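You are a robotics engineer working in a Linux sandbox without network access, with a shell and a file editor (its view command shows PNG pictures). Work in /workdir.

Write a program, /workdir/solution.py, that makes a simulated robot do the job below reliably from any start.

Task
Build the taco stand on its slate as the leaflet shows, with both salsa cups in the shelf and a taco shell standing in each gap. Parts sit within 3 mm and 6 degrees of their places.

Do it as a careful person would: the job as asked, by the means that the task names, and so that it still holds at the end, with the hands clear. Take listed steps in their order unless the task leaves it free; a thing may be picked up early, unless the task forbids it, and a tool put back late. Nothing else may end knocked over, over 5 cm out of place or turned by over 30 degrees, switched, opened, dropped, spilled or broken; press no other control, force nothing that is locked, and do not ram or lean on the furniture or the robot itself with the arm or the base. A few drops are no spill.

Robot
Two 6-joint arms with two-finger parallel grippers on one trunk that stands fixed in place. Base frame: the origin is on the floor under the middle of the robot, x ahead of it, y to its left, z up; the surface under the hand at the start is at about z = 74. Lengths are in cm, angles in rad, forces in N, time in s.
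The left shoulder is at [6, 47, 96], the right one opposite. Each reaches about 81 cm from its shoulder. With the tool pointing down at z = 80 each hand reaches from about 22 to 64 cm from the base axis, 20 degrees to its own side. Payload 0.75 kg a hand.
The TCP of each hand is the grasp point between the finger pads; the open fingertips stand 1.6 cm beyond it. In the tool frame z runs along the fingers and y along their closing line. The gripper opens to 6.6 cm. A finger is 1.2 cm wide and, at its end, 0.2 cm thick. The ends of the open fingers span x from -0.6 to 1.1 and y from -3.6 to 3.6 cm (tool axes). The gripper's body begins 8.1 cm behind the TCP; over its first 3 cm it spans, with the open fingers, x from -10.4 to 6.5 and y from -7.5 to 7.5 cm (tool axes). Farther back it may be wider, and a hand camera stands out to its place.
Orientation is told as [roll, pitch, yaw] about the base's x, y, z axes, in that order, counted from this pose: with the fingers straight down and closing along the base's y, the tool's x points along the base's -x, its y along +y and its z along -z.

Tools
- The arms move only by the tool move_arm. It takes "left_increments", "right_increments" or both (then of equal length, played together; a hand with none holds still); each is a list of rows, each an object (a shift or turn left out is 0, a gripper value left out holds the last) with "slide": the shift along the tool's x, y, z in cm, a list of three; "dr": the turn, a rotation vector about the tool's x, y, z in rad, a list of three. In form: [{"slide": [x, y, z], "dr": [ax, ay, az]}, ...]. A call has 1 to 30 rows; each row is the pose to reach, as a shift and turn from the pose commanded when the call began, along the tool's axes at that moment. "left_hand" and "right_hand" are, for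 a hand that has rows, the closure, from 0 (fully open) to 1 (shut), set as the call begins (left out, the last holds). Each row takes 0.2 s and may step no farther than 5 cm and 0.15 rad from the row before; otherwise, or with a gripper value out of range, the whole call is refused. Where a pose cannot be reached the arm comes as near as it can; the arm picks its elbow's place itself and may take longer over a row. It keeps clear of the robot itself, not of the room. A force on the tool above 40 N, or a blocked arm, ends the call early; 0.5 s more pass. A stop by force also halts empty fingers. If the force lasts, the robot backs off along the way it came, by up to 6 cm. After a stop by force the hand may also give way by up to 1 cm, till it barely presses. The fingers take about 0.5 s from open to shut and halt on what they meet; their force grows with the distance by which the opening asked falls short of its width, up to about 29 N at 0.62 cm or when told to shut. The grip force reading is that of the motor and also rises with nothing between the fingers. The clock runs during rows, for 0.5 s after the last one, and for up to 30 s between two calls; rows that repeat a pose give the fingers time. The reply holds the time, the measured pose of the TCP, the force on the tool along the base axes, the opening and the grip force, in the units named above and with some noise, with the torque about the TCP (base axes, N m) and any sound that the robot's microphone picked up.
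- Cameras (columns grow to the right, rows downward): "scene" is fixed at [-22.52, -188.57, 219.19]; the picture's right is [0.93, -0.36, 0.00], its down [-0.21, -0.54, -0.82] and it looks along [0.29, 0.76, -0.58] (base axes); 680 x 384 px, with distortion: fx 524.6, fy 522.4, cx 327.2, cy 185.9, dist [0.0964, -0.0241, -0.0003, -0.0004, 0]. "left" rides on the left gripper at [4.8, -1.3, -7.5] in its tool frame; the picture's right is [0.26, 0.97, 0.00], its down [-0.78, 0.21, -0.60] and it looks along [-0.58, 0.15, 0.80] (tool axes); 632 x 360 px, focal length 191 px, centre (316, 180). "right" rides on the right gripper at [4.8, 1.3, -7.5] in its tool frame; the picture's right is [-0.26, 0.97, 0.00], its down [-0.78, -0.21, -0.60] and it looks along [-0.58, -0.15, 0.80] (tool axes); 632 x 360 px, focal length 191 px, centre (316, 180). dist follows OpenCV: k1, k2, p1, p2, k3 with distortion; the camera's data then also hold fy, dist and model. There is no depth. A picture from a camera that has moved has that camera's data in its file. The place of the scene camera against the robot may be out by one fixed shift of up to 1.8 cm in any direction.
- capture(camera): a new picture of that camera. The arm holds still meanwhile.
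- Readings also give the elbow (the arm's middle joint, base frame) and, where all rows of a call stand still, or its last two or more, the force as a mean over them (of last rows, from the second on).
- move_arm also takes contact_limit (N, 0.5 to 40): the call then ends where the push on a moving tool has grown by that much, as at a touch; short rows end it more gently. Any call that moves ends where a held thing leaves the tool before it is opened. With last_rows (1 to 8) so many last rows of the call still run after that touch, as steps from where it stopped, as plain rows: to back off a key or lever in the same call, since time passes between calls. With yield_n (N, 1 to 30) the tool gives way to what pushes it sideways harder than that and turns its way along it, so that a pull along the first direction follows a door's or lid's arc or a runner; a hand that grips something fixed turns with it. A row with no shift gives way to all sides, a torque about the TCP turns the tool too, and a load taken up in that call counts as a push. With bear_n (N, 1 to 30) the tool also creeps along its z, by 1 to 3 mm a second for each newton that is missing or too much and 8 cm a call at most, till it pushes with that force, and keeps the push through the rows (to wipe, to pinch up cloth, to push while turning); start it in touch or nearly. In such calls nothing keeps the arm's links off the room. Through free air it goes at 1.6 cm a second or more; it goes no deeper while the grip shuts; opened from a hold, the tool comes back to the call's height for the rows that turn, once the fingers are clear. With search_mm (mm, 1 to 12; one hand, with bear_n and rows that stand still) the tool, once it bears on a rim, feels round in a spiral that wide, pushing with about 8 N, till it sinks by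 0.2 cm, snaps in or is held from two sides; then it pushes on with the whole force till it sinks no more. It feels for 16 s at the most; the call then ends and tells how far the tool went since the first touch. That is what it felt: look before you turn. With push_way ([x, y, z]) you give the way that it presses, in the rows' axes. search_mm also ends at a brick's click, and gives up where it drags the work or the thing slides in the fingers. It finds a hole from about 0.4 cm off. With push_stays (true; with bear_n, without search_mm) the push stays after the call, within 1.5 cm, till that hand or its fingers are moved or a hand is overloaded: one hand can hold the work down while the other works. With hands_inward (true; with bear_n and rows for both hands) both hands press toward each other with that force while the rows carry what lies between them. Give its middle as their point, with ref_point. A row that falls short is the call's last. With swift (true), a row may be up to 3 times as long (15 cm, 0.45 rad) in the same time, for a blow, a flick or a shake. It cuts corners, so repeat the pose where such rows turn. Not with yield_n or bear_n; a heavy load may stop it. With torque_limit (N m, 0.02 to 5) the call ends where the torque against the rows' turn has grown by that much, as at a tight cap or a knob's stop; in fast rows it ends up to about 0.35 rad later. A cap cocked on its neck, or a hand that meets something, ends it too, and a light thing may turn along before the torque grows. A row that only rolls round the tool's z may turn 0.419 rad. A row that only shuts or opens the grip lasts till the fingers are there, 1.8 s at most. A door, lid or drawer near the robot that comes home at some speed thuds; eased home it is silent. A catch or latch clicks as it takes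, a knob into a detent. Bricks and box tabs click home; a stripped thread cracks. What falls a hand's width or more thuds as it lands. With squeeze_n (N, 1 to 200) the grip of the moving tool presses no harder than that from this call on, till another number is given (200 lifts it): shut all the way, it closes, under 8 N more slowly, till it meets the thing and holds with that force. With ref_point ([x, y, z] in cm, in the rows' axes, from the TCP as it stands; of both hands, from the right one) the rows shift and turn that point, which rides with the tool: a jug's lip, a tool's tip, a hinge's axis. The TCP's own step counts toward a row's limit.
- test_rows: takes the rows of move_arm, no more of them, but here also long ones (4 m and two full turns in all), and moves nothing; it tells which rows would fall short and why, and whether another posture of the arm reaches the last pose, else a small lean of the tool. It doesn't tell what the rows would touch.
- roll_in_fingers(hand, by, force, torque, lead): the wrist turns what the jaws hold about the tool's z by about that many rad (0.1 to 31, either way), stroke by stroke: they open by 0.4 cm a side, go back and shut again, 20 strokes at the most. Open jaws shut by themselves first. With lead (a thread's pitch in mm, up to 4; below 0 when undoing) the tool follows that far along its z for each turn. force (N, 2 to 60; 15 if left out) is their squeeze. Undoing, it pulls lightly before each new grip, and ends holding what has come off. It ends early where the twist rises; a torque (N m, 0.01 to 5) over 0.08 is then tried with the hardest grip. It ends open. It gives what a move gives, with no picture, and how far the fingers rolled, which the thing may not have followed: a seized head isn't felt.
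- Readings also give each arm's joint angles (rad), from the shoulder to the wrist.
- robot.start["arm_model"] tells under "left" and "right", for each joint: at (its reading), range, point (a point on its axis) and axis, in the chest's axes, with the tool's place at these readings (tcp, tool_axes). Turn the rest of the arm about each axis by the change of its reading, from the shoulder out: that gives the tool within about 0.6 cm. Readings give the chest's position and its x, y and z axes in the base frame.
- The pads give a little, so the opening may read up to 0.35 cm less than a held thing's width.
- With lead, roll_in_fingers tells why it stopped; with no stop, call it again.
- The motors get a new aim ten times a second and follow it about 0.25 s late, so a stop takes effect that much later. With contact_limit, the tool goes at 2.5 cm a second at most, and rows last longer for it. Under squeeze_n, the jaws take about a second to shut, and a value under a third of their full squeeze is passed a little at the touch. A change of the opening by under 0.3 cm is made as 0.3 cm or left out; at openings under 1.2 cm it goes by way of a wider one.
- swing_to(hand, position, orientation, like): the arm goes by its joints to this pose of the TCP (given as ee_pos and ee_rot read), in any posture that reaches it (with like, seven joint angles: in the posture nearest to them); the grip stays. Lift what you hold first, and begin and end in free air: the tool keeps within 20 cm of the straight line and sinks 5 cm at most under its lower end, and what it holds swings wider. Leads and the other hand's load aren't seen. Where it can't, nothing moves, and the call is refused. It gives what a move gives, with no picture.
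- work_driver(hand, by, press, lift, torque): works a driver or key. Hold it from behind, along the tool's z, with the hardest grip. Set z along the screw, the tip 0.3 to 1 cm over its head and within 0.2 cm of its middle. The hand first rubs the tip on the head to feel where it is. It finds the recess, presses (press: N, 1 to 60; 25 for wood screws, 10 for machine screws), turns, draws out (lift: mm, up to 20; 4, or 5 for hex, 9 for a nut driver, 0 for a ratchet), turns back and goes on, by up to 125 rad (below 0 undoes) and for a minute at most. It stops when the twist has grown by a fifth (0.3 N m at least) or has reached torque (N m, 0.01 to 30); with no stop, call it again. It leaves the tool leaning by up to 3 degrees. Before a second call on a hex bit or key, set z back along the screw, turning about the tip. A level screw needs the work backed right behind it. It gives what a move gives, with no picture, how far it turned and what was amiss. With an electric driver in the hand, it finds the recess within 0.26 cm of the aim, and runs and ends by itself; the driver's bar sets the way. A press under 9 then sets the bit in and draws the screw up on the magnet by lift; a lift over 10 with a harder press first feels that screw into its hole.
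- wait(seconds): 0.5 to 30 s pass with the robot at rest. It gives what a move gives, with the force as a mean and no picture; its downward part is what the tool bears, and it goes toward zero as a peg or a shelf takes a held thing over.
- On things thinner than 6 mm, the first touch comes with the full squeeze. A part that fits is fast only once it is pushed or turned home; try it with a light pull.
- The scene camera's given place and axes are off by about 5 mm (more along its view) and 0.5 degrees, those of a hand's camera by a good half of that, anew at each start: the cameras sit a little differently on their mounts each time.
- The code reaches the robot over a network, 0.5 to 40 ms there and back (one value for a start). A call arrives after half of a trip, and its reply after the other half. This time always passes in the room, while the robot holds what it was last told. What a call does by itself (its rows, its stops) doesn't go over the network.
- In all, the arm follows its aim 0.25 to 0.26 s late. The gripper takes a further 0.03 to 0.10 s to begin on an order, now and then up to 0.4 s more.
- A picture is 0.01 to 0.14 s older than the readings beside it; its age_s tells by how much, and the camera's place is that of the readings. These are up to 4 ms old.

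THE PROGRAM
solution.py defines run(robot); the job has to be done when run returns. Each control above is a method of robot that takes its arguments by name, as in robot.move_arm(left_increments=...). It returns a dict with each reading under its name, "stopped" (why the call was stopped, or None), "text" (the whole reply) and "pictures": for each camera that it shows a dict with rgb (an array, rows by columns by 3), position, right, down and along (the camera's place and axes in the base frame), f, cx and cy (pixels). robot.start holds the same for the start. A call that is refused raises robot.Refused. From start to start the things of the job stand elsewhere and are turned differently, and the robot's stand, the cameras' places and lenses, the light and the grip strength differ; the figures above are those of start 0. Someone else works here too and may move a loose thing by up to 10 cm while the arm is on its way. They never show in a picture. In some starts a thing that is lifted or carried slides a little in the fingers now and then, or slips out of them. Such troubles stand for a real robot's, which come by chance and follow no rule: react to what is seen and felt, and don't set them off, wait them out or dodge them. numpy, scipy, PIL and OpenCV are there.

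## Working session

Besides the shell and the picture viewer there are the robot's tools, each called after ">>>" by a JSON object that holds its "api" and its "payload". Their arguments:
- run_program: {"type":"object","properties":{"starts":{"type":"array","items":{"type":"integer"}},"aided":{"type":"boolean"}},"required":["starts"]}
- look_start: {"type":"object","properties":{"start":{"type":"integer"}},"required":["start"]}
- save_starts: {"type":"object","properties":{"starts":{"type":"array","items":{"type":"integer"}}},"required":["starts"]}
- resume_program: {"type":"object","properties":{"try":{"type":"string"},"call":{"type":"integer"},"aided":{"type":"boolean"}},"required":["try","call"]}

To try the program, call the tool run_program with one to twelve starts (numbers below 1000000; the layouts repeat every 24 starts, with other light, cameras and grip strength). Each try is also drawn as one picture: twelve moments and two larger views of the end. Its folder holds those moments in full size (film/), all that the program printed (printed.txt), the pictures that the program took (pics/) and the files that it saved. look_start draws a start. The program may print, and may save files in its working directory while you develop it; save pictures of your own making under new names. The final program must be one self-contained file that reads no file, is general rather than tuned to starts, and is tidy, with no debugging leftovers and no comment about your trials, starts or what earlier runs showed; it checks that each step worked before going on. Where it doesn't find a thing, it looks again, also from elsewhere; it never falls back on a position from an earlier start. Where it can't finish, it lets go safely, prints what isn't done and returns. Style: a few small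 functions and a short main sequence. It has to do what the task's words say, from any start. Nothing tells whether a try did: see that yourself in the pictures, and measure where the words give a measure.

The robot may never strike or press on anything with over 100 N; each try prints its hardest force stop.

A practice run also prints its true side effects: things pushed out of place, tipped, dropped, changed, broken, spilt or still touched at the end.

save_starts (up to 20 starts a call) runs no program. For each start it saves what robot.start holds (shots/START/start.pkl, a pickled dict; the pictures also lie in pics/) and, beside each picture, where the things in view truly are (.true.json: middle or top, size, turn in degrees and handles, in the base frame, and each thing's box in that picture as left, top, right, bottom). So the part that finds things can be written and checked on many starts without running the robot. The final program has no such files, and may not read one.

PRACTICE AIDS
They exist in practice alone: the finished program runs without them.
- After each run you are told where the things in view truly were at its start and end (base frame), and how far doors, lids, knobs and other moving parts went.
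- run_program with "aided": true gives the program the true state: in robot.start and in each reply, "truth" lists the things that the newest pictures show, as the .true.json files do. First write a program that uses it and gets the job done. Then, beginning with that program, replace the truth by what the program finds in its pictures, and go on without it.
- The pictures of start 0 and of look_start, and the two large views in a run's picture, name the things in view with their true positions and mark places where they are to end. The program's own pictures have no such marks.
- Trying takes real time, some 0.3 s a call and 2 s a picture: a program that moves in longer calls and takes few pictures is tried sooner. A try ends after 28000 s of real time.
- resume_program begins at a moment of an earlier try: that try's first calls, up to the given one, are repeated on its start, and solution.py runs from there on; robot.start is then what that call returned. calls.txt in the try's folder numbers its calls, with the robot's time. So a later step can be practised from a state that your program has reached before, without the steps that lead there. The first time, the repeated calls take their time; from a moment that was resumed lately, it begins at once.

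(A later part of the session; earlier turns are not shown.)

```bash
cd /workdir && cat src/e_hand.py src/f_find.py
```

```text
# ---------------------------------------------------------------- moving an arm

JOINT_DOUBT = np.diag(np.square(np.array([1.2, 1.2, 1.2, 2.0, 1.5, 2.0]) * DEG))
BASE_DOUBT = spread(0.3, 0.3, 0.3, 0.3, 0.3, 0.2)
POSTURE_DOUBT = spread(0.12, 0.12, 0.1, 0.3, 0.3, 0.3)
MOUNT_DOUBT = spread(0.3, 0.3, 0.3, 0.3, 0.3, 0.3)
PLAY_DOUBT = spread(0.02, 0.02, 0.02, 0.05, 0.05, 0.05)
COMFORT = np.array([0.3, 0.3, 0.65, 0.4, 0.35, 0.4])
Grasp = namedtuple("Grasp", "pose width cost tipping", defaults=[0, 0])


class Room:
    """What a hand has to keep clear of."""

    def __init__(self, things, hulls=()):
        self.hulls = [(DECK, EYE), *hulls]
        self.clouds = [apply(T, hull.points) for hull, T in self.hulls] + [thing.points() for thing in things]
        self.low, self.high = (np.array([end(cloud, 0) for cloud in self.clouds]) for end in (np.min, np.max))

    def clearance(self, hulls, least=2.5):
        for hull, T in hulls:
            corners = apply(T, hull.corners)
            least = min(least, corners[:, 2].min() - TABLE_Z)
            reach = max(least, 0)
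            for k in np.flatnonzero(np.all((self.low < corners.max(0) + reach) & (self.high > corners.min(0) - reach), 1)):
                least = min(least, hull.distance(apply(inverse(T), self.clouds[k])).min())
                if k < len(self.hulls):
                    least = min(least, self.hulls[k][0].distance(apply(inverse(self.hulls[k][1]), corners)).min())
        return least


class Hand:
    """One arm. It is steered joint by joint, with a lead that makes up for friction and sag."""

    def __init__(self, robot, world, side):
        self.robot, self.world, self.side, self.load, self.grasp = robot, world, side, None, None
        base = Frame(world, None, shift(*SHOULDERS[side]), BASE_DOUBT)
        floor = Frame(world, base, shift(*-SHOULDERS[side]), np.zeros((6, 6)))
        self.linkage = Linkage(world, floor, side, JOINT_DOUBT)
        self.tool = Frame(world, self.linkage, EYE, POSTURE_DOUBT)
        self.camera = Frame(world, self.tool, MOUNTS[side], MOUNT_DOUBT)
        self.home = shift(33, 0.8 * SHOULDERS[side][1], 102) @ turn("y", -0.3) @ TOOL_DOWN
        self.read(robot.start)
        self.command, self.bias = self.joints.copy(), np.zeros(6)
        self.command[1] = np.pi - self.command[2] - self.command[4]
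        world.hands.append(self)

    @property
    def joints(self):
        return self.linkage.reading

    @property
    def other(self):
        return next(hand for hand in self.world.hands if hand is not self)

    def read(self, reply):
        self.assume(solve_joints(self.side, tool_reading(reply, self.side)), reply[self.side + "_gripper_width"])
        self.reply = reply
        self.force = np.array(reply[self.side + "_wrist_force"])  # dev

    def assume(self, joints, opening):
        """Takes on new readings. What was learnt about the last posture fades with the way moved."""
        self.tool.fade(np.exp(-norm(joints - self.joints) / 0.5), POSTURE_DOUBT)
        self.linkage.reading, self.opening = joints, opening

    def solve(self, tool):
        nominal = inverse(self.linkage.parent.pose()) @ tool @ inverse(self.tool.local)
        return solve_joints(self.side, nominal) - self.linkage.offsets

    def tool_at(self, joints):
        return self.linkage.links(joints)[-1] @ self.tool.local

    def strain(self, tool, slack=0.08):
        """Grows as a pose comes near the ends of the joints' ranges, and is infinite without that much slack."""
        joints = self.solve(tool)
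        room = np.minimum(joints - JOINT_LOW, JOINT_HIGH - joints)
        return np.where(room.min(-1) > slack, 2 * np.sum((1 - room / COMFORT).clip(0) ** 2, -1), np.inf)

    def within_reach(self, tool):
        """The pose, drawn in toward the shoulder if need be."""
        inward = unit((SHOULDERS[self.side] - tool[:3, 3]) * [1, 1, 0])
        while self.solve(tool)[2] < JOINT_LOW[2] + 0.05:
            tool = shift(*0.3 * inward) @ tool
        return tool

    def hulls(self, joints=None, opening=None):
        links = self.linkage.links(joints)
        opening = self.opening if opening is None else opening
        return gripper_hulls(links[-1] @ self.tool.local, opening) + [(FOREARM_HULL, links[2])]

    def bulk(self, joints=None):
        """The hulls of the arm and of what it holds."""
        return self.hulls(joints) + ([(self.load.shape.hull, self.tool_at(joints) @ self.load.local)] if self.load else [])

    def present_grasp(self):
        return Grasp(inverse(self.load.local), self.grasp.width)

    def spans(self, grasp):
        """Whether the shut jaws stand as far apart as this grasp needs."""
        slack = 0.3 + 0.04 * grasp.width
        return max(grasp.width - slack - 0.15, 0.06) < self.opening < grasp.width + slack

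    def send(self, commands, **options):
        """Plays joint commands as rows, thirty to a call."""
        for first in range(0, len(commands), 30):
            origin = inverse(link_frames(self.side, self.command)[-1])
            twists = [to_twist(origin @ link_frames(self.side, c)[-1]) for c in commands[first:first + 30]]
            rows = [{"slide": t[:3].tolist(), "dr": t[3:].tolist()} for t in twists]
            try:
                reply = self.robot.move_arm(**{self.side + "_increments": rows}, **options)
            except self.robot.Refused as refusal:
                raise Trouble(f"a move of the {self.side} arm was refused: {refusal}")
            self.command = commands[first:first + 30][-1]
            for hand in self.world.hands:
                hand.read(reply)
            if reply["stopped"]:
                self.command = self.joints.copy()
                raise Trouble(f"the {self.side} arm was stopped: {reply['stopped']}")
            if norm(self.command - self.joints) > 0.25:
                raise Trouble(f"the {self.side} arm does not follow")

    def led(self, joints, ways):
        """The command that brings the joints there, coming from these directions."""
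        sag, friction = joint_lags(self.side, joints)
        return joints + self.bias + sag + ways * friction

    def rows_between(self, start, end, step):
        ends = [link_frames(self.side, joints)[-1] for joints in np.linspace(start, end, 5)]
        twists = np.array([to_twist(inverse(a) @ b) for a, b in zip(ends, ends[1:])])
        count = 4.2 * max(norm(twists[:, :3]).max() / step, norm(twists[:, 3:]).max() / min(0.14, 0.1 * step))
        return list(np.linspace(start, end, int(count) + 2)[1:])

    def follow(self, path, step, free=True):
        """Goes through joint waypoints in rows of at most `step` cm. In free air it ends at ease, so as not to creep."""
        ways, last, commands = np.zeros(6), self.joints, [self.command]
        for joints in path:
            moving = abs(joints - last) > 0.04 * DEG
            ways, start, last = np.where(moving, np.sign(joints - last), ways), last, np.where(moving, joints, last)
            rows = self.rows_between(self.led(start, ways), self.led(last, ways), step)
            commands += self.rows_between(commands[-1], rows[0], 4.5) + rows[1:]
        if step > 0.5 and len(rows) > 1:
            commands[-1:] = [rows[-2] + share * (rows[-1] - rows[-2]) for share in (0.6, 0.9, 1)]
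        self.send(commands[1:] + ([commands[-1]] * 2 + [self.led(last, 0)] if free else []))
        if free:
            self.bias += 0.25 * np.clip(last - self.joints, -0.5 * DEG, 0.5 * DEG) * abs(ways)

    def glide(self, poses, step=1.0, free=True):
        """Moves the tool in straight lines."""
        path, start = [], self.tool.pose()
        for goal in poses:
            count = int(distance_between(start, goal) / 2) + 1
            path += [self.solve(blend(start, goal, (k + 1) / count)) for k in range(count)]
            start = goal
        if np.any((np.array(path) < JOINT_LOW - 0.08) | (np.array(path) > JOINT_HIGH + 0.06)):
            raise Trouble(f"the {self.side} arm cannot reach there")
        self.follow(path, step, free)

    def nudged(self, joints, points, offset):
        """Joints that shift these points by a small offset without the shoulder's lift, which sticks the most."""
        motions = self.linkage.motions()[:, [0, 2, 3, 4, 5]]
        J = np.concatenate([adjoint(shift(*-point))[:3] @ motions for point in points])
        return joints + np.insert(np.linalg.solve(J.T @ J + 2 * np.eye(5), J.T @ np.tile(offset, len(points))), 1, 0)

    def settle(self, goal, tolerance, step=1.0):
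        for _ in range(4):
            self.glide([goal], step)
            if distance_between(self.tool.pose(), goal) + 6 * angle_between(self.tool.pose(), goal) < tolerance:
                return

    def ease(self):
        self.send(self.rows_between(self.command, self.led(self.joints, 0), 2))

    def grip(self, opening, squeeze=200):
        self.send([self.command] * (6 if opening == 0 else 1), squeeze_n=squeeze,
                  **{self.side + "_hand": float(np.clip(1 - opening / FULL_OPENING, 0, 1))})

    def room(self):
        return Room(self.world.without(self.load, self.other.load), self.other.bulk())

    def passable(self, room, route):
        """Whether the arm keeps its distance along a route. Near its ends less will do."""
        path = [route[0]] + [row for a, b in zip(route, route[1:]) for row in self.rows_between(a, b, 2.0)]
        first, last = (0.75 * room.clearance(self.bulk(joints)) - 0.1 for joints in (path[0], path[-1]))
        order = sorted(range(len(path)), key=lambda k: (k % 4, k))
        return all(room.clearance(self.bulk(path[k])) > min(1.8, first + 0.3 * k, last + 0.3 * (len(path) - 1 - k)) for k in order)

    def routes(self, goal):
        start, end = self.tool.pose(), self.solve(goal)
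        yield [end]
        for height in (4, 9, 15):
            over = [self.solve(self.within_reach(shift(z=height) @ pose)) for pose in (start, goal)]
            yield from ([over[0], end], [over[1], end], [*over, end], [over[0], self.solve(self.home), over[1], end])
        random = np.random.default_rng(0)
        for _ in range(60):
            yield [(self.joints + end) / 2 + random.normal([0, -0.3, 0.2, 0, 0, 0], 0.35), end]

    def travel(self, goal):
        """Takes the tool to a far goal by a way that is free."""
        if distance_between(self.tool.pose(), goal) < 1.5 and angle_between(self.tool.pose(), goal) < 0.05:
            return
        room = self.room()
        for route in self.routes(goal):
            if np.all((np.array(route) > JOINT_LOW) & (np.array(route) < JOINT_HIGH)) and self.passable(room, [self.joints] + route):
                return self.follow(route, 2.5 if self.load else 3.5)
        raise Trouble(f"the {self.side} arm has no free way")

    def photograph(self):
        return View(self, self.robot.capture(camera=self.side)["pictures"][self.side])

    def aimed(self, eye, target, roll=0.0):
        """The tool pose in which the camera at `eye` sees the target clear of the fingers."""
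        ahead = unit(np.subtract(target, eye))
        level = unit(np.array([ahead[0] + 0.5, ahead[1], 0]))
        right = unit(np.cross(level + [0, 0, 1], ahead))
        camera = pose_of(np.c_[right, np.cross(ahead, right), ahead], eye) @ turn("z", roll) @ turn("x", -30 * DEG)
        return camera @ inverse(self.camera.local)


# ---------------------------------------------------------------- finding things on the table

CELL = 0.5
GRID = np.stack(np.meshgrid(np.arange(18, 82, CELL), np.arange(-70, 52, CELL)), -1)
PATCHES = np.mgrid[2:PICTURE[1]:4, 2:PICTURE[0]:4][::-1].reshape(2, -1).T
CHROMAS = {"table": (0, 0), "grey": (-0.06, 0.14), "wood": (0.2, -0.27), "green": (-0.5, -0.38),
           "red": (0.8, 0.06), "yellow": (0.23, -0.62)}
COLOURS = defaultdict(lambda: "wood", slate="grey", leaflet="grey", divider="green", shelf="red", shell="yellow", cup="hollow")
CUP_MOUTH = np.array([(x, y, 5.0) for x, y in product(np.arange(-1.5, 1.6, CELL), repeat=2) if np.hypot(x, y) < 1.6])
SEARCH_DOUBT = spread(0.7, 0.7, 0.1, 0.5, 0.5, 5)
STANDING_DOUBT = spread(0.7, 0.7, 0.02, 0.05, 0.05, 4)
FALLEN_DOUBT = spread(0.5, 0.5, 0.5, 6, 6, 6)
VIEW_DOUBT = spread(0.2, 0.2, 0.2, 0.6, 0.6, 0.6)
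CHANCE_MATCH = 0.22
Guess = namedtuple("Guess", "pose doubt view_doubt score quality", defaults=[1, 0])


def patchwork(values):
    return values.reshape(PICTURE[1] // 4, -1).repeat(4, 0).repeat(4, 1).astype(np.float32)


def colour_maps(view):
    """For each colour, where the picture shows it (1), does not (0), or shows the robot (nan)."""
    origin, rays = view.camera[:3, 3], rays_through(view.camera, PATCHES)
    free = np.isinf(robot_distance([(hull, T, margin + 0.2) for hull, T, margin in view.hulls], origin, rays))
    ground = origin + rays * (origin[2] - TABLE_Z) / (-rays[:, 2:]).clip(0.01)
    on_table = free & np.all(abs(ground[:, :2] - [44, -8]) < [23, 56], 1)
    paint = np.log(cv2.blur(view.rgb, (2, 2)) + 4) @ TO_PAINT.T
    paint -= np.median(paint[PATCHES[on_table, 1], PATCHES[on_table, 0]], 0) if on_table.any() else 0
    nearest = np.argmin([norm(paint[..., 1:] - chroma) for chroma in CHROMAS.values()], 0)
    maps = {colour: nearest == k for k, colour in enumerate(CHROMAS)}
    maps["dark"] = (cv2.morphologyEx(paint[..., 0], cv2.MORPH_BLACKHAT, np.ones((41, 41))) / 0.35).clip(0, 1)
    maps["hollow"] = maps["dark"] * (paint[..., 2] / 0.04).clip(0, 1)
    maps["wood"] = maps["wood"] * patchwork(ground[:, 1] > -68)
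    return {colour: np.where(patchwork(free), found, np.nan).astype(np.float32) for colour, found in maps.items()}


def cells_of(points):
    """Rows and columns of the grid under these points."""
    cells = np.rint((points[..., :2] - GRID[0, 0]) / CELL).astype(int).clip(0, np.array(GRID.shape[1::-1]) - 1)
    return cells[..., 1], cells[..., 0]


def relief_of(world):
    """How high the known things reach over the table, cell by cell."""
    heights = np.full(GRID.shape[:2], TABLE_Z)
    for thing in world.without(*(hand.load for hand in world.hands)):
        np.maximum.at(heights, cells_of(thing.points()), thing.points()[:, 2])
    return cv2.dilate(heights, np.ones((3, 3)))


def drop_height(relief, points):
    return (points[..., 2] - relief[cells_of(points)]).min(-1)


class Evidence:
    """Where in space the views show a colour that no known thing accounts for."""

    def __init__(self, survey, colour):
        things, self.pictures = survey.world.things, []
        self.known = cKDTree(np.concatenate([np.zeros((1, 3))] + [thing.points() for thing in things]))
        self.berth, self.relief = 1.8 if colour == "hollow" else 0.35, relief_of(survey.world)
        for view, maps in zip(survey.views, survey.maps):
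            alike, others = (cast([thing.body() for thing in things if (COLOURS[thing.kind] == colour) == same],
                                  view.camera[:3, 3], rays_through(view.camera, PATCHES))[0] for same in (True, False))
            covered = cv2.dilate(patchwork(np.isfinite(alike)), np.ones((7, 7)))
            self.pictures.append((view.camera, np.dstack([np.where(covered, np.nan, maps[colour]), patchwork(others.clip(0, 999))])))

    def share(self, points):
        """For a table of points, the share of the views that show the colour there. Few views leave it open."""
        total, count = 0.25, 0.8
        for camera, picture in self.pictures:
            seen = cv2.remap(picture, project(camera, points).astype(np.float32), None, cv2.INTER_NEAREST)
            counts = np.isfinite(seen[..., 0]) & (seen[..., 1] > norm(points - camera[:3, 3]) - 1)
            total, count = total + np.where(counts, seen[..., 0], 0), count + counts
        return total / count

    def layer(self, height):
        points = np.dstack([GRID, np.full(GRID.shape[:2], TABLE_Z + height)])
        return self.share(points) * np.isinf(self.known.query(points, distance_upper_bound=self.berth)[0])

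    def standing(self, points, heights):
        """Places, best first, where these points show the colour and their surroundings do not."""
        yaws, size = np.arange(0, 360, 6) * DEG, int(norm(points[:, :2]).max() / CELL) + 6
        scores = np.zeros((len(yaws), *GRID.shape[:2]))
        for height in heights:
            layer = self.layer(height)
            for score, yaw in zip(scores, yaws):
                cells = np.rint(apply(turn("z", yaw), points[abs(points[:, 2] - height) < 0.45]) / CELL).astype(int) + size
                inside = np.zeros((2 * size + 1, 2 * size + 1))
                inside[cells[:, 1], cells[:, 0]] = 1
                near, far = (cv2.dilate(inside, cv2.getStructuringElement(cv2.MORPH_ELLIPSE, (k, k))) for k in (3, 9))
                score += cv2.filter2D(layer, -1, inside / inside.sum() - (far - near) / (far - near).sum(),
                                      borderType=cv2.BORDER_CONSTANT) / len(heights)
        while scores.max() > 0.1:
            k, row, column = np.unravel_index(scores.argmax(), scores.shape)
            yield shift(*GRID[row, column], TABLE_Z) @ turn("z", yaws[k])
            scores[:, norm(GRID - GRID[row, column]) < 2.5] = 0

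    def tumbled(self, shape, spots):
        """Lists of poses in which a part may have come to lie: near these spots, then in the largest heaps of its colour."""
        field = np.dstack([self.layer(height) for height in np.arange(0.25, 14, CELL)])
        heaps = cv2.GaussianBlur(np.sum((field - 0.5).clip(0), 2), (0, 0), 4)
        flips = [shift(*shape.middle) @ turn(axis, angle) @ shift(*-shape.middle) for axis, angle in zip("xxyz", (0, np.pi, np.pi, np.pi))]
        while spots or heaps.max() > 0.05:
            spot = spots.pop() if spots else GRID[np.unravel_index(heaps.argmax(), heaps.shape)]
            heaps[norm(GRID - spot) < 0.5 * shape.radius] = 0
            yield [pose @ flip for pose in [self.swarm_into(field, shape, spot) for _ in range(3)] for flip in flips]

    def swarm_into(self, field, shape, spot):
        """Draws a swarm of poses of a part, each resting on something, into the cells that show its colour."""
        points, random = (shape.points - shape.middle)[::len(shape.points) // 120], np.random.default_rng()
        turns = Rotation.from_quat(random.standard_normal((1500, 4))).as_matrix()
        places = np.r_[spot, TABLE_Z + 3] + random.normal(0, 2, (1500, 3))
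        for scale in 0.8 ** np.arange(14):
            cloud = places[:, None] + points @ turns.transpose(0, 2, 1)
            lift = np.clip(0, TABLE_Z - cloud[..., 2].min(1), -drop_height(self.relief, cloud))
            places[:, 2] += lift
            levels = ((cloud[..., 2] + lift[:, None] - TABLE_Z) / CELL).astype(int).clip(0, field.shape[2] - 1)
            best = np.argsort(0.025 * places[:, 2] - field[(*cells_of(cloud), levels)].mean(1))[:100].repeat(15)
            found = pose_of(turns[best[0]], places[best[0]])
            turns = Rotation.from_rotvec(random.normal(0, 1.5 * scale / shape.radius, (1500, 3))).as_matrix() @ turns[best]
            places = places[best] + random.normal(0, 0.8 * scale, (1500, 3))
        return found @ shift(*-shape.middle)


def rested(shape, pose, level=TABLE_Z):
    """The pose tipped onto the face on which the part would come to rest, and set on a level surface."""
    normals, heights = shape.faces[:, :3] @ pose[:3, :3].T, -shape.faces @ np.r_[shape.middle, 1]
    k = np.argmin(heights + 100 * (normals[:, 2] > min(-0.8, normals[:, 2].min())))
    axis, middle = np.cross(normals[k], [0, 0, -1]), apply(pose, shape.middle)
    tip = from_twist([0, 0, 0, *unit(axis) * np.arcsin(min(norm(axis), 1))])
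    return shift(*middle[:2], level + heights[k]) @ tip @ shift(*-middle) @ pose


def over_slate(world, point):
    return bool(np.all(abs(apply(inverse(world.slate.pose()), point))[:2] < SHAPES["slate"].corners[-1, :2]))


class Survey:
    """Several views, in which things are sought by colour and then confirmed by their edges."""

    def __init__(self, views):
        self.views, self.world = views, views[0].world
        self.study()
        self.maps = [colour_maps(view) for view in views]

    def confirm(self, guess, members):
        """Fits the members (shape and place within the guess) to the views that show most of them, in two rounds."""
        others, pose = [thing.body() for thing in self.world.things], guess.pose
        axes = adjoint(inverse(pose) @ shift(*apply(pose, members[0][0].middle)))
        doubt, view_doubt = (axes @ doubt @ axes.T for doubt in (guess.doubt, guess.view_doubt))

        def bodies():
            return [(shape, pose @ local) for shape, local in members]

        def shown(view):
            edges = visible_edges(view.camera, bodies(), bodies() + others, view.hulls)
            return len(edges.points) / norm(view.camera[:3, 3] - pose[:3, 3])
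        views = sorted(self.views, key=shown)[:-5:-1]
        for _ in range(2):
            matched, count = 0, 1
            for view in views:
                if found := view.match(pose, bodies(), others, doubt + view_doubt):
                    matched, count = matched + found.quality * found.count, count + found.count
                    if found.quality > WEAK_MATCH:
                        pose = pose @ from_twist(doubt @ np.linalg.solve(doubt + view_doubt, found.twist))
                        doubt = doubt - doubt @ np.linalg.solve(np.eye(6) + found.information @ (doubt + view_doubt), found.information) @ doubt
            if matched / count < 0.8 * WEAK_MATCH:
                break
        return guess._replace(pose=pose, quality=matched / count, score=guess.score * (matched - CHANCE_MATCH * count))

    def plausible(self, kind, pose):
        """Whether a thing there would neither float, nor sink into the table, nor be one that is known."""
        points, middle = apply(pose, SHAPES[kind].points), apply(pose, SHAPES[kind].middle)
        return kind == "slate" or (points[:, 2].min() > TABLE_Z - 0.45 and drop_height(relief_of(self.world), points) < 0.8
                                   and all(norm(middle - thing.middle()) > 2.2 for thing in self.world.all(kind)))

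    def best(self, kind, batches, places=(EYE,), support=None):
        """Tries batches of guesses at parts, which may be at places on a support. Gives the one that explains most edges."""
        members = [(SHAPES[kind], place) for place in places] + ([(SHAPES[support], EYE)] if support else [])
        best = None
        for batch in batches:
            for guess in batch:
                fit = self.confirm(guess, members)
                if VERBOSE: print('  cand', '%.0f %.2f' % (fit.score, fit.quality), guess.score, self.plausible(kind, fit.pose @ places[0]), apply(fit.pose, SHAPES[kind].middle), 'x', fit.pose[:3, 0], 'z', fit.pose[:3, 2])  # dev
                if fit.quality > GOOD_MATCH[kind] and fit.score > (best.score if best else 0) and self.plausible(kind, fit.pose @ places[0]):
                    best = fit
            if best and best.quality > 1.3 * GOOD_MATCH[kind]:
                break
        note('seek', kind, best and ('%.0f %.2f' % (best.score, best.quality), apply(best.pose, SHAPES[kind].middle), best.pose[:3, 2]))  # dev
        return best

    def standing(self, kind, places=(EYE,), view_doubt=SEARCH_DOUBT):
        """Batches of guesses where parts of this kind, at these places to each other, stand on the table."""
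        points = CUP_MOUTH if kind == "cup" else np.concatenate([apply(place, SHAPES[kind].points) for place in places])
        top = points[:, 2].max()
        heights = [top - 0.1] if kind in ("slate", "shelf", "cup") else [0.45 * top, 0.8 * top]
        for pose in islice(Evidence(self, COLOURS[kind]).standing(points, heights), 10):
            yield [Guess(pose @ turn("z", way), STANDING_DOUBT, view_doubt) for way in ((0, np.pi) if kind == "rail" else (0,))]

    def fallen(self, kind):
        """Batches of guesses at a lost part: in its rack, in its seats, below where it was last known, and all over."""
        world, shape, evidence = self.world, SHAPES[kind], Evidence(self, COLOURS[kind])
        poses = [rack.pose() @ place for name, (stock, places) in STOCK.items() if stock == kind
                 for rack in world.all(name) for place in places]
        poses += [world.slate.pose() @ seat.local for seat in open_seats(world) if seat.kind == kind]
        batch, spots = [Guess(pose, FALLEN_DOUBT / 4, VIEW_DOUBT, 1.1) for pose in poses], []
        if (last := world.last_known.get(kind)) is not None:
            batch.append(Guess(shift(z=-max(drop_height(evidence.relief, apply(last, shape.points)), 0)) @ last, FALLEN_DOUBT, VIEW_DOUBT))
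            spots.append(apply(last, shape.middle)[:2])
        for poses in islice(evidence.tumbled(shape, spots), 4):
            for pose in poses:
                level = TABLE_Z + SLATE_TOP * over_slate(world, apply(pose, shape.middle))
                batch.append(Guess(rested(shape, pose, level), STANDING_DOUBT, VIEW_DOUBT, 1.1))
                if evidence.known.query(apply(pose, shape.points))[0].min() < 1:
                    batch.append(Guess(pose, FALLEN_DOUBT, VIEW_DOUBT))
            yield batch
            batch = []
        yield batch

    def study(self):
        for view in self.views:
            view.recall().study()
        for view in self.views:
            view.recall()
        for hand in self.world.hands:
            hand.read(hand.reply)

    def shows(self, thing):
        """False where the views that should show most of the thing do not."""
        matches = [view.matches[thing] for view in self.views if view.matches.get(thing)]
        largest = sorted(matches, key=lambda match: -match.count)[:3]
        note('shows', thing.kind, [(round(float(m.quality), 2), m.count) for m in largest]) if largest and np.mean([m.quality for m in largest]) < 0.9 * GOOD_MATCH[thing.kind] else 0  # dev
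        return not largest or largest[0].count < 40 or np.mean([match.quality for match in largest]) > 0.78 * GOOD_MATCH[thing.kind]


def find_slate(survey):
    """Finds the slate, at first or after it was moved with all that stands on it."""
    world = survey.world
    stand = [world.slate] + world.riders(world.slate) if world.slate else []
    if stand and np.mean([survey.shows(thing) for thing in stand]) > 0.7:
        return
    world.things = world.without(*stand)
    fit = survey.best("slate", survey.standing("slate", view_doubt=spread(2, 2, 1, 2, 2, 6)))
    world.things += stand
    if not fit:
        raise Trouble("the slate is not to be seen")
    world.slate = world.slate or Thing(world, "slate", None, fit.pose, STANDING_DOUBT)
    world.slate.reset(None, fit.pose @ turn("z", np.pi * (fit.pose[1, 0] > 0)), 6 * STANDING_DOUBT)
    survey.study()


def find_leaflet(survey):
    """The leaflet is only an obstacle. It is told by its two rows of four pictures, with blank paper round them."""
    columns, rows = 10.4 * np.arange(-1.5, 2), (5.9, 18.7)
    printed = [(u + du, v, 0) for u, v, du in product(columns, rows, (-2, 0, 2))]
    blank = [(u + du, v + dv, 0) for u, v, (du, dv) in product(columns, rows, ((0, -4.3), (0, 4.3), (5.2, 0), (-5.2, 0)))]
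    evidence, slate, sheet = Evidence(survey, "dark"), survey.world.slate.pose(), SHAPES["leaflet"].solids[0].frame
    origins, yaws = apply(slate, np.array(box(range(-30, 31), range(9, 35), [0]))), np.arange(-120, -59, 4) * DEG
    scores = np.array([np.subtract(*(evidence.share(origins[:, None] + apply(turn("z", yaw) @ sheet, np.array(points))).mean(1)
                                     for points in (printed, blank))) for yaw in yaws])
    k, index = np.unravel_index(scores.argmax(), scores.shape)
    Thing(survey.world, "leaflet", None, shift(*origins[index]) @ turn("z", yaws[k]), np.zeros((6, 6)))


def missing(world):
    return [kind for kind in COUNTS if len(world.all(kind)) < COUNTS[kind]]


def find_parts(survey):
    """Adds the parts that the world lacks: in their racks, standing on the table, or fallen."""
    world = survey.world
    for rack, (kind, places) in STOCK.items():
        if not world.all(kind) + world.all(rack) and (fit := survey.best(kind, survey.standing(kind, places), places, rack)):
            support = Thing(world, rack, None, fit.pose, fit.doubt)
            for place in places:
                Thing(world, kind, support, place, spread(0.1, 0.05, 0.02, 1, 0.2, 0.3))
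            survey.study()
    for kind in reversed(COUNTS):
        while kind in missing(world):
            fit = survey.best(kind, chain(survey.standing(kind) if kind in FREE_STANDING else [], survey.fallen(kind)))
            if not fit:
                break
            turned_over = shift(*SHAPES[kind].middle) @ turn("x", np.pi) @ shift(*-SHAPES[kind].middle)
            pose = fit.pose @ (turned_over if kind == "shelf" and fit.pose[2, 2] < 0 else EYE)
            Thing(world, kind, None, pose, np.zeros((6, 6))).unsettle(fit.doubt)
    survey.study()
```

```bash
cd /workdir && cat src/g_plan.py src/h_seats.py
```

```text
# ---------------------------------------------------------------- choosing how to hold and to watch

Hold = namedtuple("Hold", "cost hand grasp pose part")
HAND_OVER_COST = 2.5
TILTS = np.array([0, 15, 30, 42, 52, 62]) * DEG


def pinch(x, z, tilt, flip):
    """The tool with its fingertips at x, z, closing along y and leaning toward x."""
    return shift(x, 0, z) @ turn("y", tilt) @ turn("z", flip) @ TOOL_DOWN @ shift(*-FINGER_TIP)


def astride(x, z, slant, depth, tilt, flip):
    """The tool over either face of a lying part, closing on its edges along z, slanted toward x."""
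    return [shift(x, 0, z) @ turn("y", slant) @ turn("x", face * 90 * DEG) @ pinch(0, 0.5 * abs(np.sin(tilt)) - depth, tilt, flip)
            for face in (1, -1)]


def rail_grasps(tilt, flip):
    for x in (-10.6, -6, -1.4, 0.9, 3.2, 7.6):
        yield Grasp(pinch(x - 0.8 * np.tan(tilt), 1.35 + 0.3 * abs(np.sin(tilt)), tilt, flip), 0.8, 0.02 * x * x)
    for x in (-6, -1.4, 3.2):
        yield from (Grasp(pose, RAIL_TOP, 1 + 0.02 * x * x) for pose in astride(x, RAIL_TOP / 2, 0, 0.3, tilt, flip))


def divider_grasps(tilt, flip):
    for x in (0, -2.2, 2.2):
        tips = x + 1.6 * np.sin(tilt)
        yield Grasp(pinch(tips, 2.9 + 1.2 * np.cos(tilt), tilt, flip), 0.6, 0.1 * abs(x) + 3 * (abs(tips) > 2.5))
    for way in (1, -1):
        yield from (Grasp(pose, 5.8, 1 + 2 * abs(tilt)) for pose in astride(2.96 * way, 2.8, 0.27 * way, 0.22, tilt, flip))


def shelf_grasps(tilt, flip):
    for x, z in product((0, -2.2, 2.2, -3.8, 3.8, -5.5, 5.5), (-0.6, 0.1)):
        yield Grasp(pinch(x + (z - 0.2) * np.tan(tilt), z + 0.45 * abs(np.sin(tilt)), tilt, flip), 5.6, 0.02 * x * x + (z > 0))


def cup_grasps(tilt, flip):
    sin, cos = np.sin(tilt), np.cos(tilt)
    for heading in turn("z", np.arange(0, 360, 20) * DEG) if tilt >= 0 else []:
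        yield Grasp(heading @ pinch(-0.9 * sin, 4.85 - cos + 0.2 * sin, tilt, flip), 4.15)
        yield Grasp(heading @ shift(z=2) @ pinch(-0.9 * np.sin(1.4 + 1.5 * tilt), -0.9 * np.cos(1.4 + 1.5 * tilt), 1.4 + 1.5 * tilt, flip), 3.75, 1)


def shell_grasps(tilt, flip):
    for heading in (EYE, turn("z", np.pi)):
        wall = heading @ shift(y=0.09 - SHELL_FOOT) @ turn("x", SHELL_LEAN)
        for (x, z), tipping in product(((0, 4.75), (-1.8, 4.5), (1.8, 4.5), (-3, 3.6), (3, 3.6)), (0, 0.2, 0.38, 0.55, 0.7, -0.25)):
            yield Grasp(wall @ pinch(x, z, tilt, flip), 0.18, 0.15 * abs(x) + 12 * abs(tipping), tipping)
        for way in (1, -1):
            yield Grasp(wall @ astride(1.9 * way, 2.9, 0.12 * way, 1.0, tilt, flip)[0], 5.9, 1)
    yield Grasp(turn("x", np.pi) @ pinch(0, -0.9, tilt, flip), 2.0, 1)


def all_grasps(kind, grasps_at):
    """The ways to hold a part, as tool poses in its frame."""
    return [grasp._replace(cost=grasp.cost + 0.6 * tilt ** 2) for tilt, flip in product(np.union1d(TILTS, -TILTS), (0, np.pi))
            for grasp in grasps_at(tilt, flip)
            if min(hull.distance(apply(inverse(grasp.pose), SHAPES[kind].points)).min() for hull in PALM) > 0.5]


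GRASPS = {kind: all_grasps(kind, grasps_at) for kind, grasps_at in zip(
    COUNTS, (rail_grasps, divider_grasps, shelf_grasps, cup_grasps, shell_grasps))}


def gap_for(grasp, extra=1.4):
    return min(max(grasp.width + extra + 1.5 * abs(grasp.tipping), 1.25), FULL_OPENING)


def approach_of(pose, grasp):
    """The tool just before it shuts. A shell out of reach is met aslant and tips into line in the jaws."""
    if not grasp.tipping:
        return pose @ grasp.pose
    pivot = shift(*FINGER_TIP) @ shift(z=-0.7)
    along = grasp.pose[:3, :3].T @ np.cross(grasp.pose[:3, 3] * [0, 1, 0], [0, 0, -1])
    return pose @ grasp.pose @ pivot @ from_twist([0, 0, 0, *(unit(along) * grasp.tipping)]) @ inverse(pivot)


def backed(tool, distance):
    """Drawn back between the jaws' planes, half upward and half along the fingers."""
    return tool @ shift(*distance / 2 * (tool[2, :3] * [1, 0, 1] - [0, 0, 1]))


def crowding(room, hand, tool, opening):
    hulls = hand.hulls(hand.solve(tool), opening)
    tips = room.clearance(hulls[0:4:2], 0.8)
    rest = room.clearance(hulls[1:4:2] + hulls[4:], 2.0) if tips > 0.04 else 0
    return 2 * (0.8 - tips) + 10 * max(0.2 - tips, 0) + 0.6 * (2.0 - rest) if rest > 0.6 else np.inf


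def shuts_freely(room, tool, width, opening):
    """Whether nothing else gets between the jaws."""
    tips = [(FINGER[0], tool @ frame) for gap in (width, (width + opening) / 2) for frame in finger_frames(gap)]
    return room.clearance(tips, 0.1) > 0.04


def holds_of(part, poses, grasps, room, extra, hands):
    """The hands' ways to hold the part in one of these poses."""
    holds = []
    for hand, pose in product(hands, poses):
        tools = np.array([approach_of(pose, grasp) for grasp in grasps])
        for grasp, tool, strain in zip(grasps, tools, hand.strain(tools)):
            if strain < np.inf and hand.strain(np.array([backed(tool, 4), shift(z=3) @ tool]), 0.02).sum() < np.inf:
                cost = grasp.cost + strain + crowding(room, hand, tool, gap_for(grasp, extra))
                if (cost < np.inf and crowding(room, hand, backed(tool, 3), gap_for(grasp, extra)) < np.inf
                        and shuts_freely(room, tool, grasp.width, gap_for(grasp, extra))):
                    holds.append(Hold(cost, hand, grasp, pose, part))
    return holds


def same_places(kind, seat):
    turns = {"rail": [0], "cup": np.arange(0, 360, 40) * DEG}.get(kind, [0, np.pi])
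    return [seat @ turn("z", angle) for angle in turns]


MEETINGS = np.array([shift(x, y, z) @ turn("z", yaw) @ turn("x", roll) @ turn("y", pitch) for x, y, z, yaw, roll, pitch in product(
    (34, 42), (-7, 0, 7), (84, 89, 95), np.arange(-50, 51, 25) * DEG, (-0.35, 0, 0.35), np.arange(0, 360, 20) * DEG)])


def meeting_place(holds):
    """The part's pose in mid-air at which it passes best between these two holds, or None."""
    part, far_up = holds[0].part, shift(60, 0, 150)
    first, second = (gripper_hulls(far_up @ hold.grasp.pose, gap_for(hold.grasp)) for hold in holds)
    if Room([], first).clearance(second) < 1.2:
        return None
    left, right = (hold.grasp.pose for hold in sorted(holds, key=lambda hold: hold.hand.side))
    across = unit(right[:3, 2] - left[:3, 2])
    up = unit(np.cross(across, np.cross(left[:3, 2] + right[:3, 2] + 0.01 * left[:3, 0], across)))
    poses = MEETINGS @ inverse(pose_of(np.c_[np.cross(across, up), across, up], (left[:3, 3] + right[:3, 3]) / 2))
    costs = 0.03 * (poses[:, 2, 3] + abs(poses[:, 1, 3])) + sum(
        hold.hand.strain(poses @ hold.grasp.pose @ shift(z=z), 0.12) / 2 for hold in holds for z in (0, -7))
    things = Room(part.world.without(part))
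    for pose in poses[np.argsort(costs)[:min(40, np.isfinite(costs).sum())]]:
        first, second = (hold.hand.hulls(hold.hand.solve(pose @ hold.grasp.pose), gap_for(hold.grasp)) for hold in holds)
        if things.clearance([(part.shape.hull, pose)] + first + second, 3) > 2.5 and Room([], first).clearance(second) > 1.1:
            return pose
    return None


def choose_route(picks, places, patience=600):
    """The best holds for taking and for setting, each with the place where it takes over from the other hand."""
    picks, places = ({(hold.hand.side, *hold.grasp.pose.ravel()): hold for hold in sorted(holds, key=lambda hold: -hold.cost)}
                     for holds in (picks, places))
    direct = min(((pick.cost + places[key].cost, pick, places[key]) for key, pick in picks.items() if key in places),
                 key=lambda route: route[0], default=(np.inf,))
    pairs = [(pick.cost + place.cost + HAND_OVER_COST, pick, place) for pick, place in product(picks.values(), places.values())
             if pick.hand is not place.hand and pick.grasp.pose[:3, 2] @ place.grasp.pose[:3, 2] < 0.35]
    for cost, pick, place in sorted(pairs, key=lambda pair: pair[0])[:patience]:
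        if cost < direct[0] and (meeting := meeting_place([pick, place])) is not None:
            return [(pick, None), (place, meeting)]
    return [(hold, None) for hold in direct[1:]]


def detour(picks, places, grasps):
    """A route on which the other hand holds the part for a while, so that the first can take it another way."""
    holds = [Hold(grasp.cost, hand, grasp, None, picks[0].part) for hand in picks[0].part.world.hands for grasp in grasps]
    for hold in sorted(holds, key=lambda hold: hold.cost)[::len(holds) // 250 + 1]:
        if (there := choose_route(picks, [hold], 12)) and (back := choose_route([hold._replace(part=there[0][0].part)], places, 12)):
            return there + back[1:]
    return []


def plan(parts, seat, shuffle):
    """Chooses one of the parts and the holds that take it to the seat. Shuffling the costs gives a fresh choice."""
    world, kind = parts[0].world, parts[0].kind
    straight = [grasp for grasp in GRASPS[kind] if not grasp.tipping]
    held = [Hold(0, hand, hand.present_grasp(), None, hand.load) for hand in world.hands if hand.load]
    places = shuffle(holds_of(parts[0], same_places(kind, seat), straight + [hold.grasp for hold in held],
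                              Room(world.without(*parts)), 0.9, world.hands))
    for grasps in (straight, GRASPS[kind]):
        picks = held or shuffle([hold for part in parts for hold in holds_of(
            part, [part.pose()], grasps, Room(world.without(part)), 1.4, world.hands)])
        if route := choose_route(picks, places):
            return route
    if picks and places and (route := detour(picks, places, straight)):
        return route
    raise Trouble(f"no way to hold the {kind} reaches its place")


def watching_pose(hand, part, seat, stand, tools):
    """Where this hand's camera adds most to the other's at the first of these poses, and is clear of it at all of them."""
    worker, target = hand.other, apply(seat, np.array([0, 0, 1.5]))
    hulls = [worker.hulls(worker.solve(worker.within_reach(tool)), gap_for(worker.grasp)) for tool in tools]
    held, bodies = (part.shape, tools[0] @ part.local), [thing.body() for thing in stand]
    room = Room(hand.world.without(part), sum(hulls, [(part.shape.hull, held[1])]))
    prior = np.linalg.inv(spread(0.3, 0.15, 0.3, 2, 2, 1))

    def information(camera, hiding):
        doubt = range_doubt(camera, *held)
        for targets in ([held], bodies[:1] if part.kind == "rail" else bodies):
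            edges = visible_edges(camera, targets, bodies + [held], [(hull, T, 0.3) for hull, T in hiding])
            J = edge_jacobian(camera, seat, edges)
            doubt += np.linalg.inv(0.3 * (len(J) > 25) * J.T @ J + 0.01 * prior)
        return np.linalg.inv(doubt)
    known = prior + 0.3 * information(tools[0] @ worker.camera.local, worker.hulls(worker.solve(tools[0]))[:4])
    corners = np.array([adjoint(shift(*-corner))[:3] for corner in part.shape.corners * [1, 1, 0]])
    best, least = None, np.inf
    for distance, rise, heading in product((19, 25, 33), np.array([28, 42, 58]) * DEG, np.arange(70, 291, 20) * DEG):
        tool = hand.aimed(target + distance * np.array([np.cos(rise) * np.cos(heading), np.cos(rise) * np.sin(heading), np.sin(rise)]), target)
        if hand.strain(tool) == np.inf or room.clearance(hand.hulls(hand.solve(tool), FULL_OPENING), 3) < 2.5:
            continue
        doubt = np.linalg.inv(known + information(tool @ hand.camera.local, gripper_hulls(tool, FULL_OPENING)[:4] + hulls[0]))
        cost = np.sqrt(np.einsum("kij,jl,kil", corners, doubt, corners)) * (1 + 0.1 * hand.strain(tool))
        if cost < least:
            best, least = tool, cost
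    return best


# ---------------------------------------------------------------- the stand

RAIL_FOOT = SLATE_TOP - GROOVE_DEPTH
DECK_LEVEL = RAIL_FOOT + RAIL_TOP
Seat = namedtuple("Seat", "kind local")
SEATS = ([Seat("rail", shift(0, y, RAIL_FOOT)) for y in (GROOVE_Y, -GROOVE_Y)]
         + [Seat("divider", shift(x, 0, DECK_LEVEL - 2 * SLOT_DEPTH) @ turn("z", 90 * DEG)) for x in SLOTS]
         + [Seat("shelf", shift(TAB_X, 0, DECK_LEVEL) @ turn("z", 90 * DEG))]
         + [Seat("cup", shift(TAB_X, y, SLATE_TOP)) for y in (HOLE_X, -HOLE_X)]
         + [Seat("shell", shift(x, 0, DECK_LEVEL) @ turn("z", 90 * DEG)) for x in (SLOTS[:-1] + SLOTS[1:]) / 2])
FREE_STANDING = ("cup", "shell")


def stand_of(world):
    return [world.slate] + world.riders(world.slate)


def open_seats(world):
    return [seat for seat in SEATS if not any(thing.seat is seat for thing in world.things)]


def nearest_place(part, seat):
    """The seat, turned as the part is turned where that makes no difference."""
    return min(same_places(seat.kind, seat.local), key=lambda local: angle_between(part.world.slate.pose() @ local, part.pose()))


def sits(part, seat, play):
    """Whether the part is down in the seat. One that stands free also has to be within `play` of its middle."""
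    offset = inverse(part.world.slate.pose() @ nearest_place(part, seat)) @ part.pose()
    off_middle = norm((apply(offset, part.shape.middle) - part.shape.middle)[:2])
    askew = np.arccos(min(offset[2, 2], 1)) if part.kind == "cup" else angle_between(EYE, offset)
    highest, play = (0.55, play) if part.kind in FREE_STANDING else (0.4, 0.45)
    return abs(apply(offset, part.shape.feet)[:, 2]).max() < highest and askew < 4.5 * DEG and off_middle < play


def record(part, seat):
    """Notes that the part is in its seat. Where slots hold it, that tells its place better than the pictures do."""
    part.seat = seat
    if part.kind not in FREE_STANDING:
        part.reset(part.world.slate, nearest_place(part, seat), spread(0.08, 0.06, 0.02, 0.7, 0.2, 0.3))
    elif part.parent is not part.world.slate:
        part.attach(part.world.slate, spread(0.1, 0.1, 0.05, 0.5, 0.5, 1))
```

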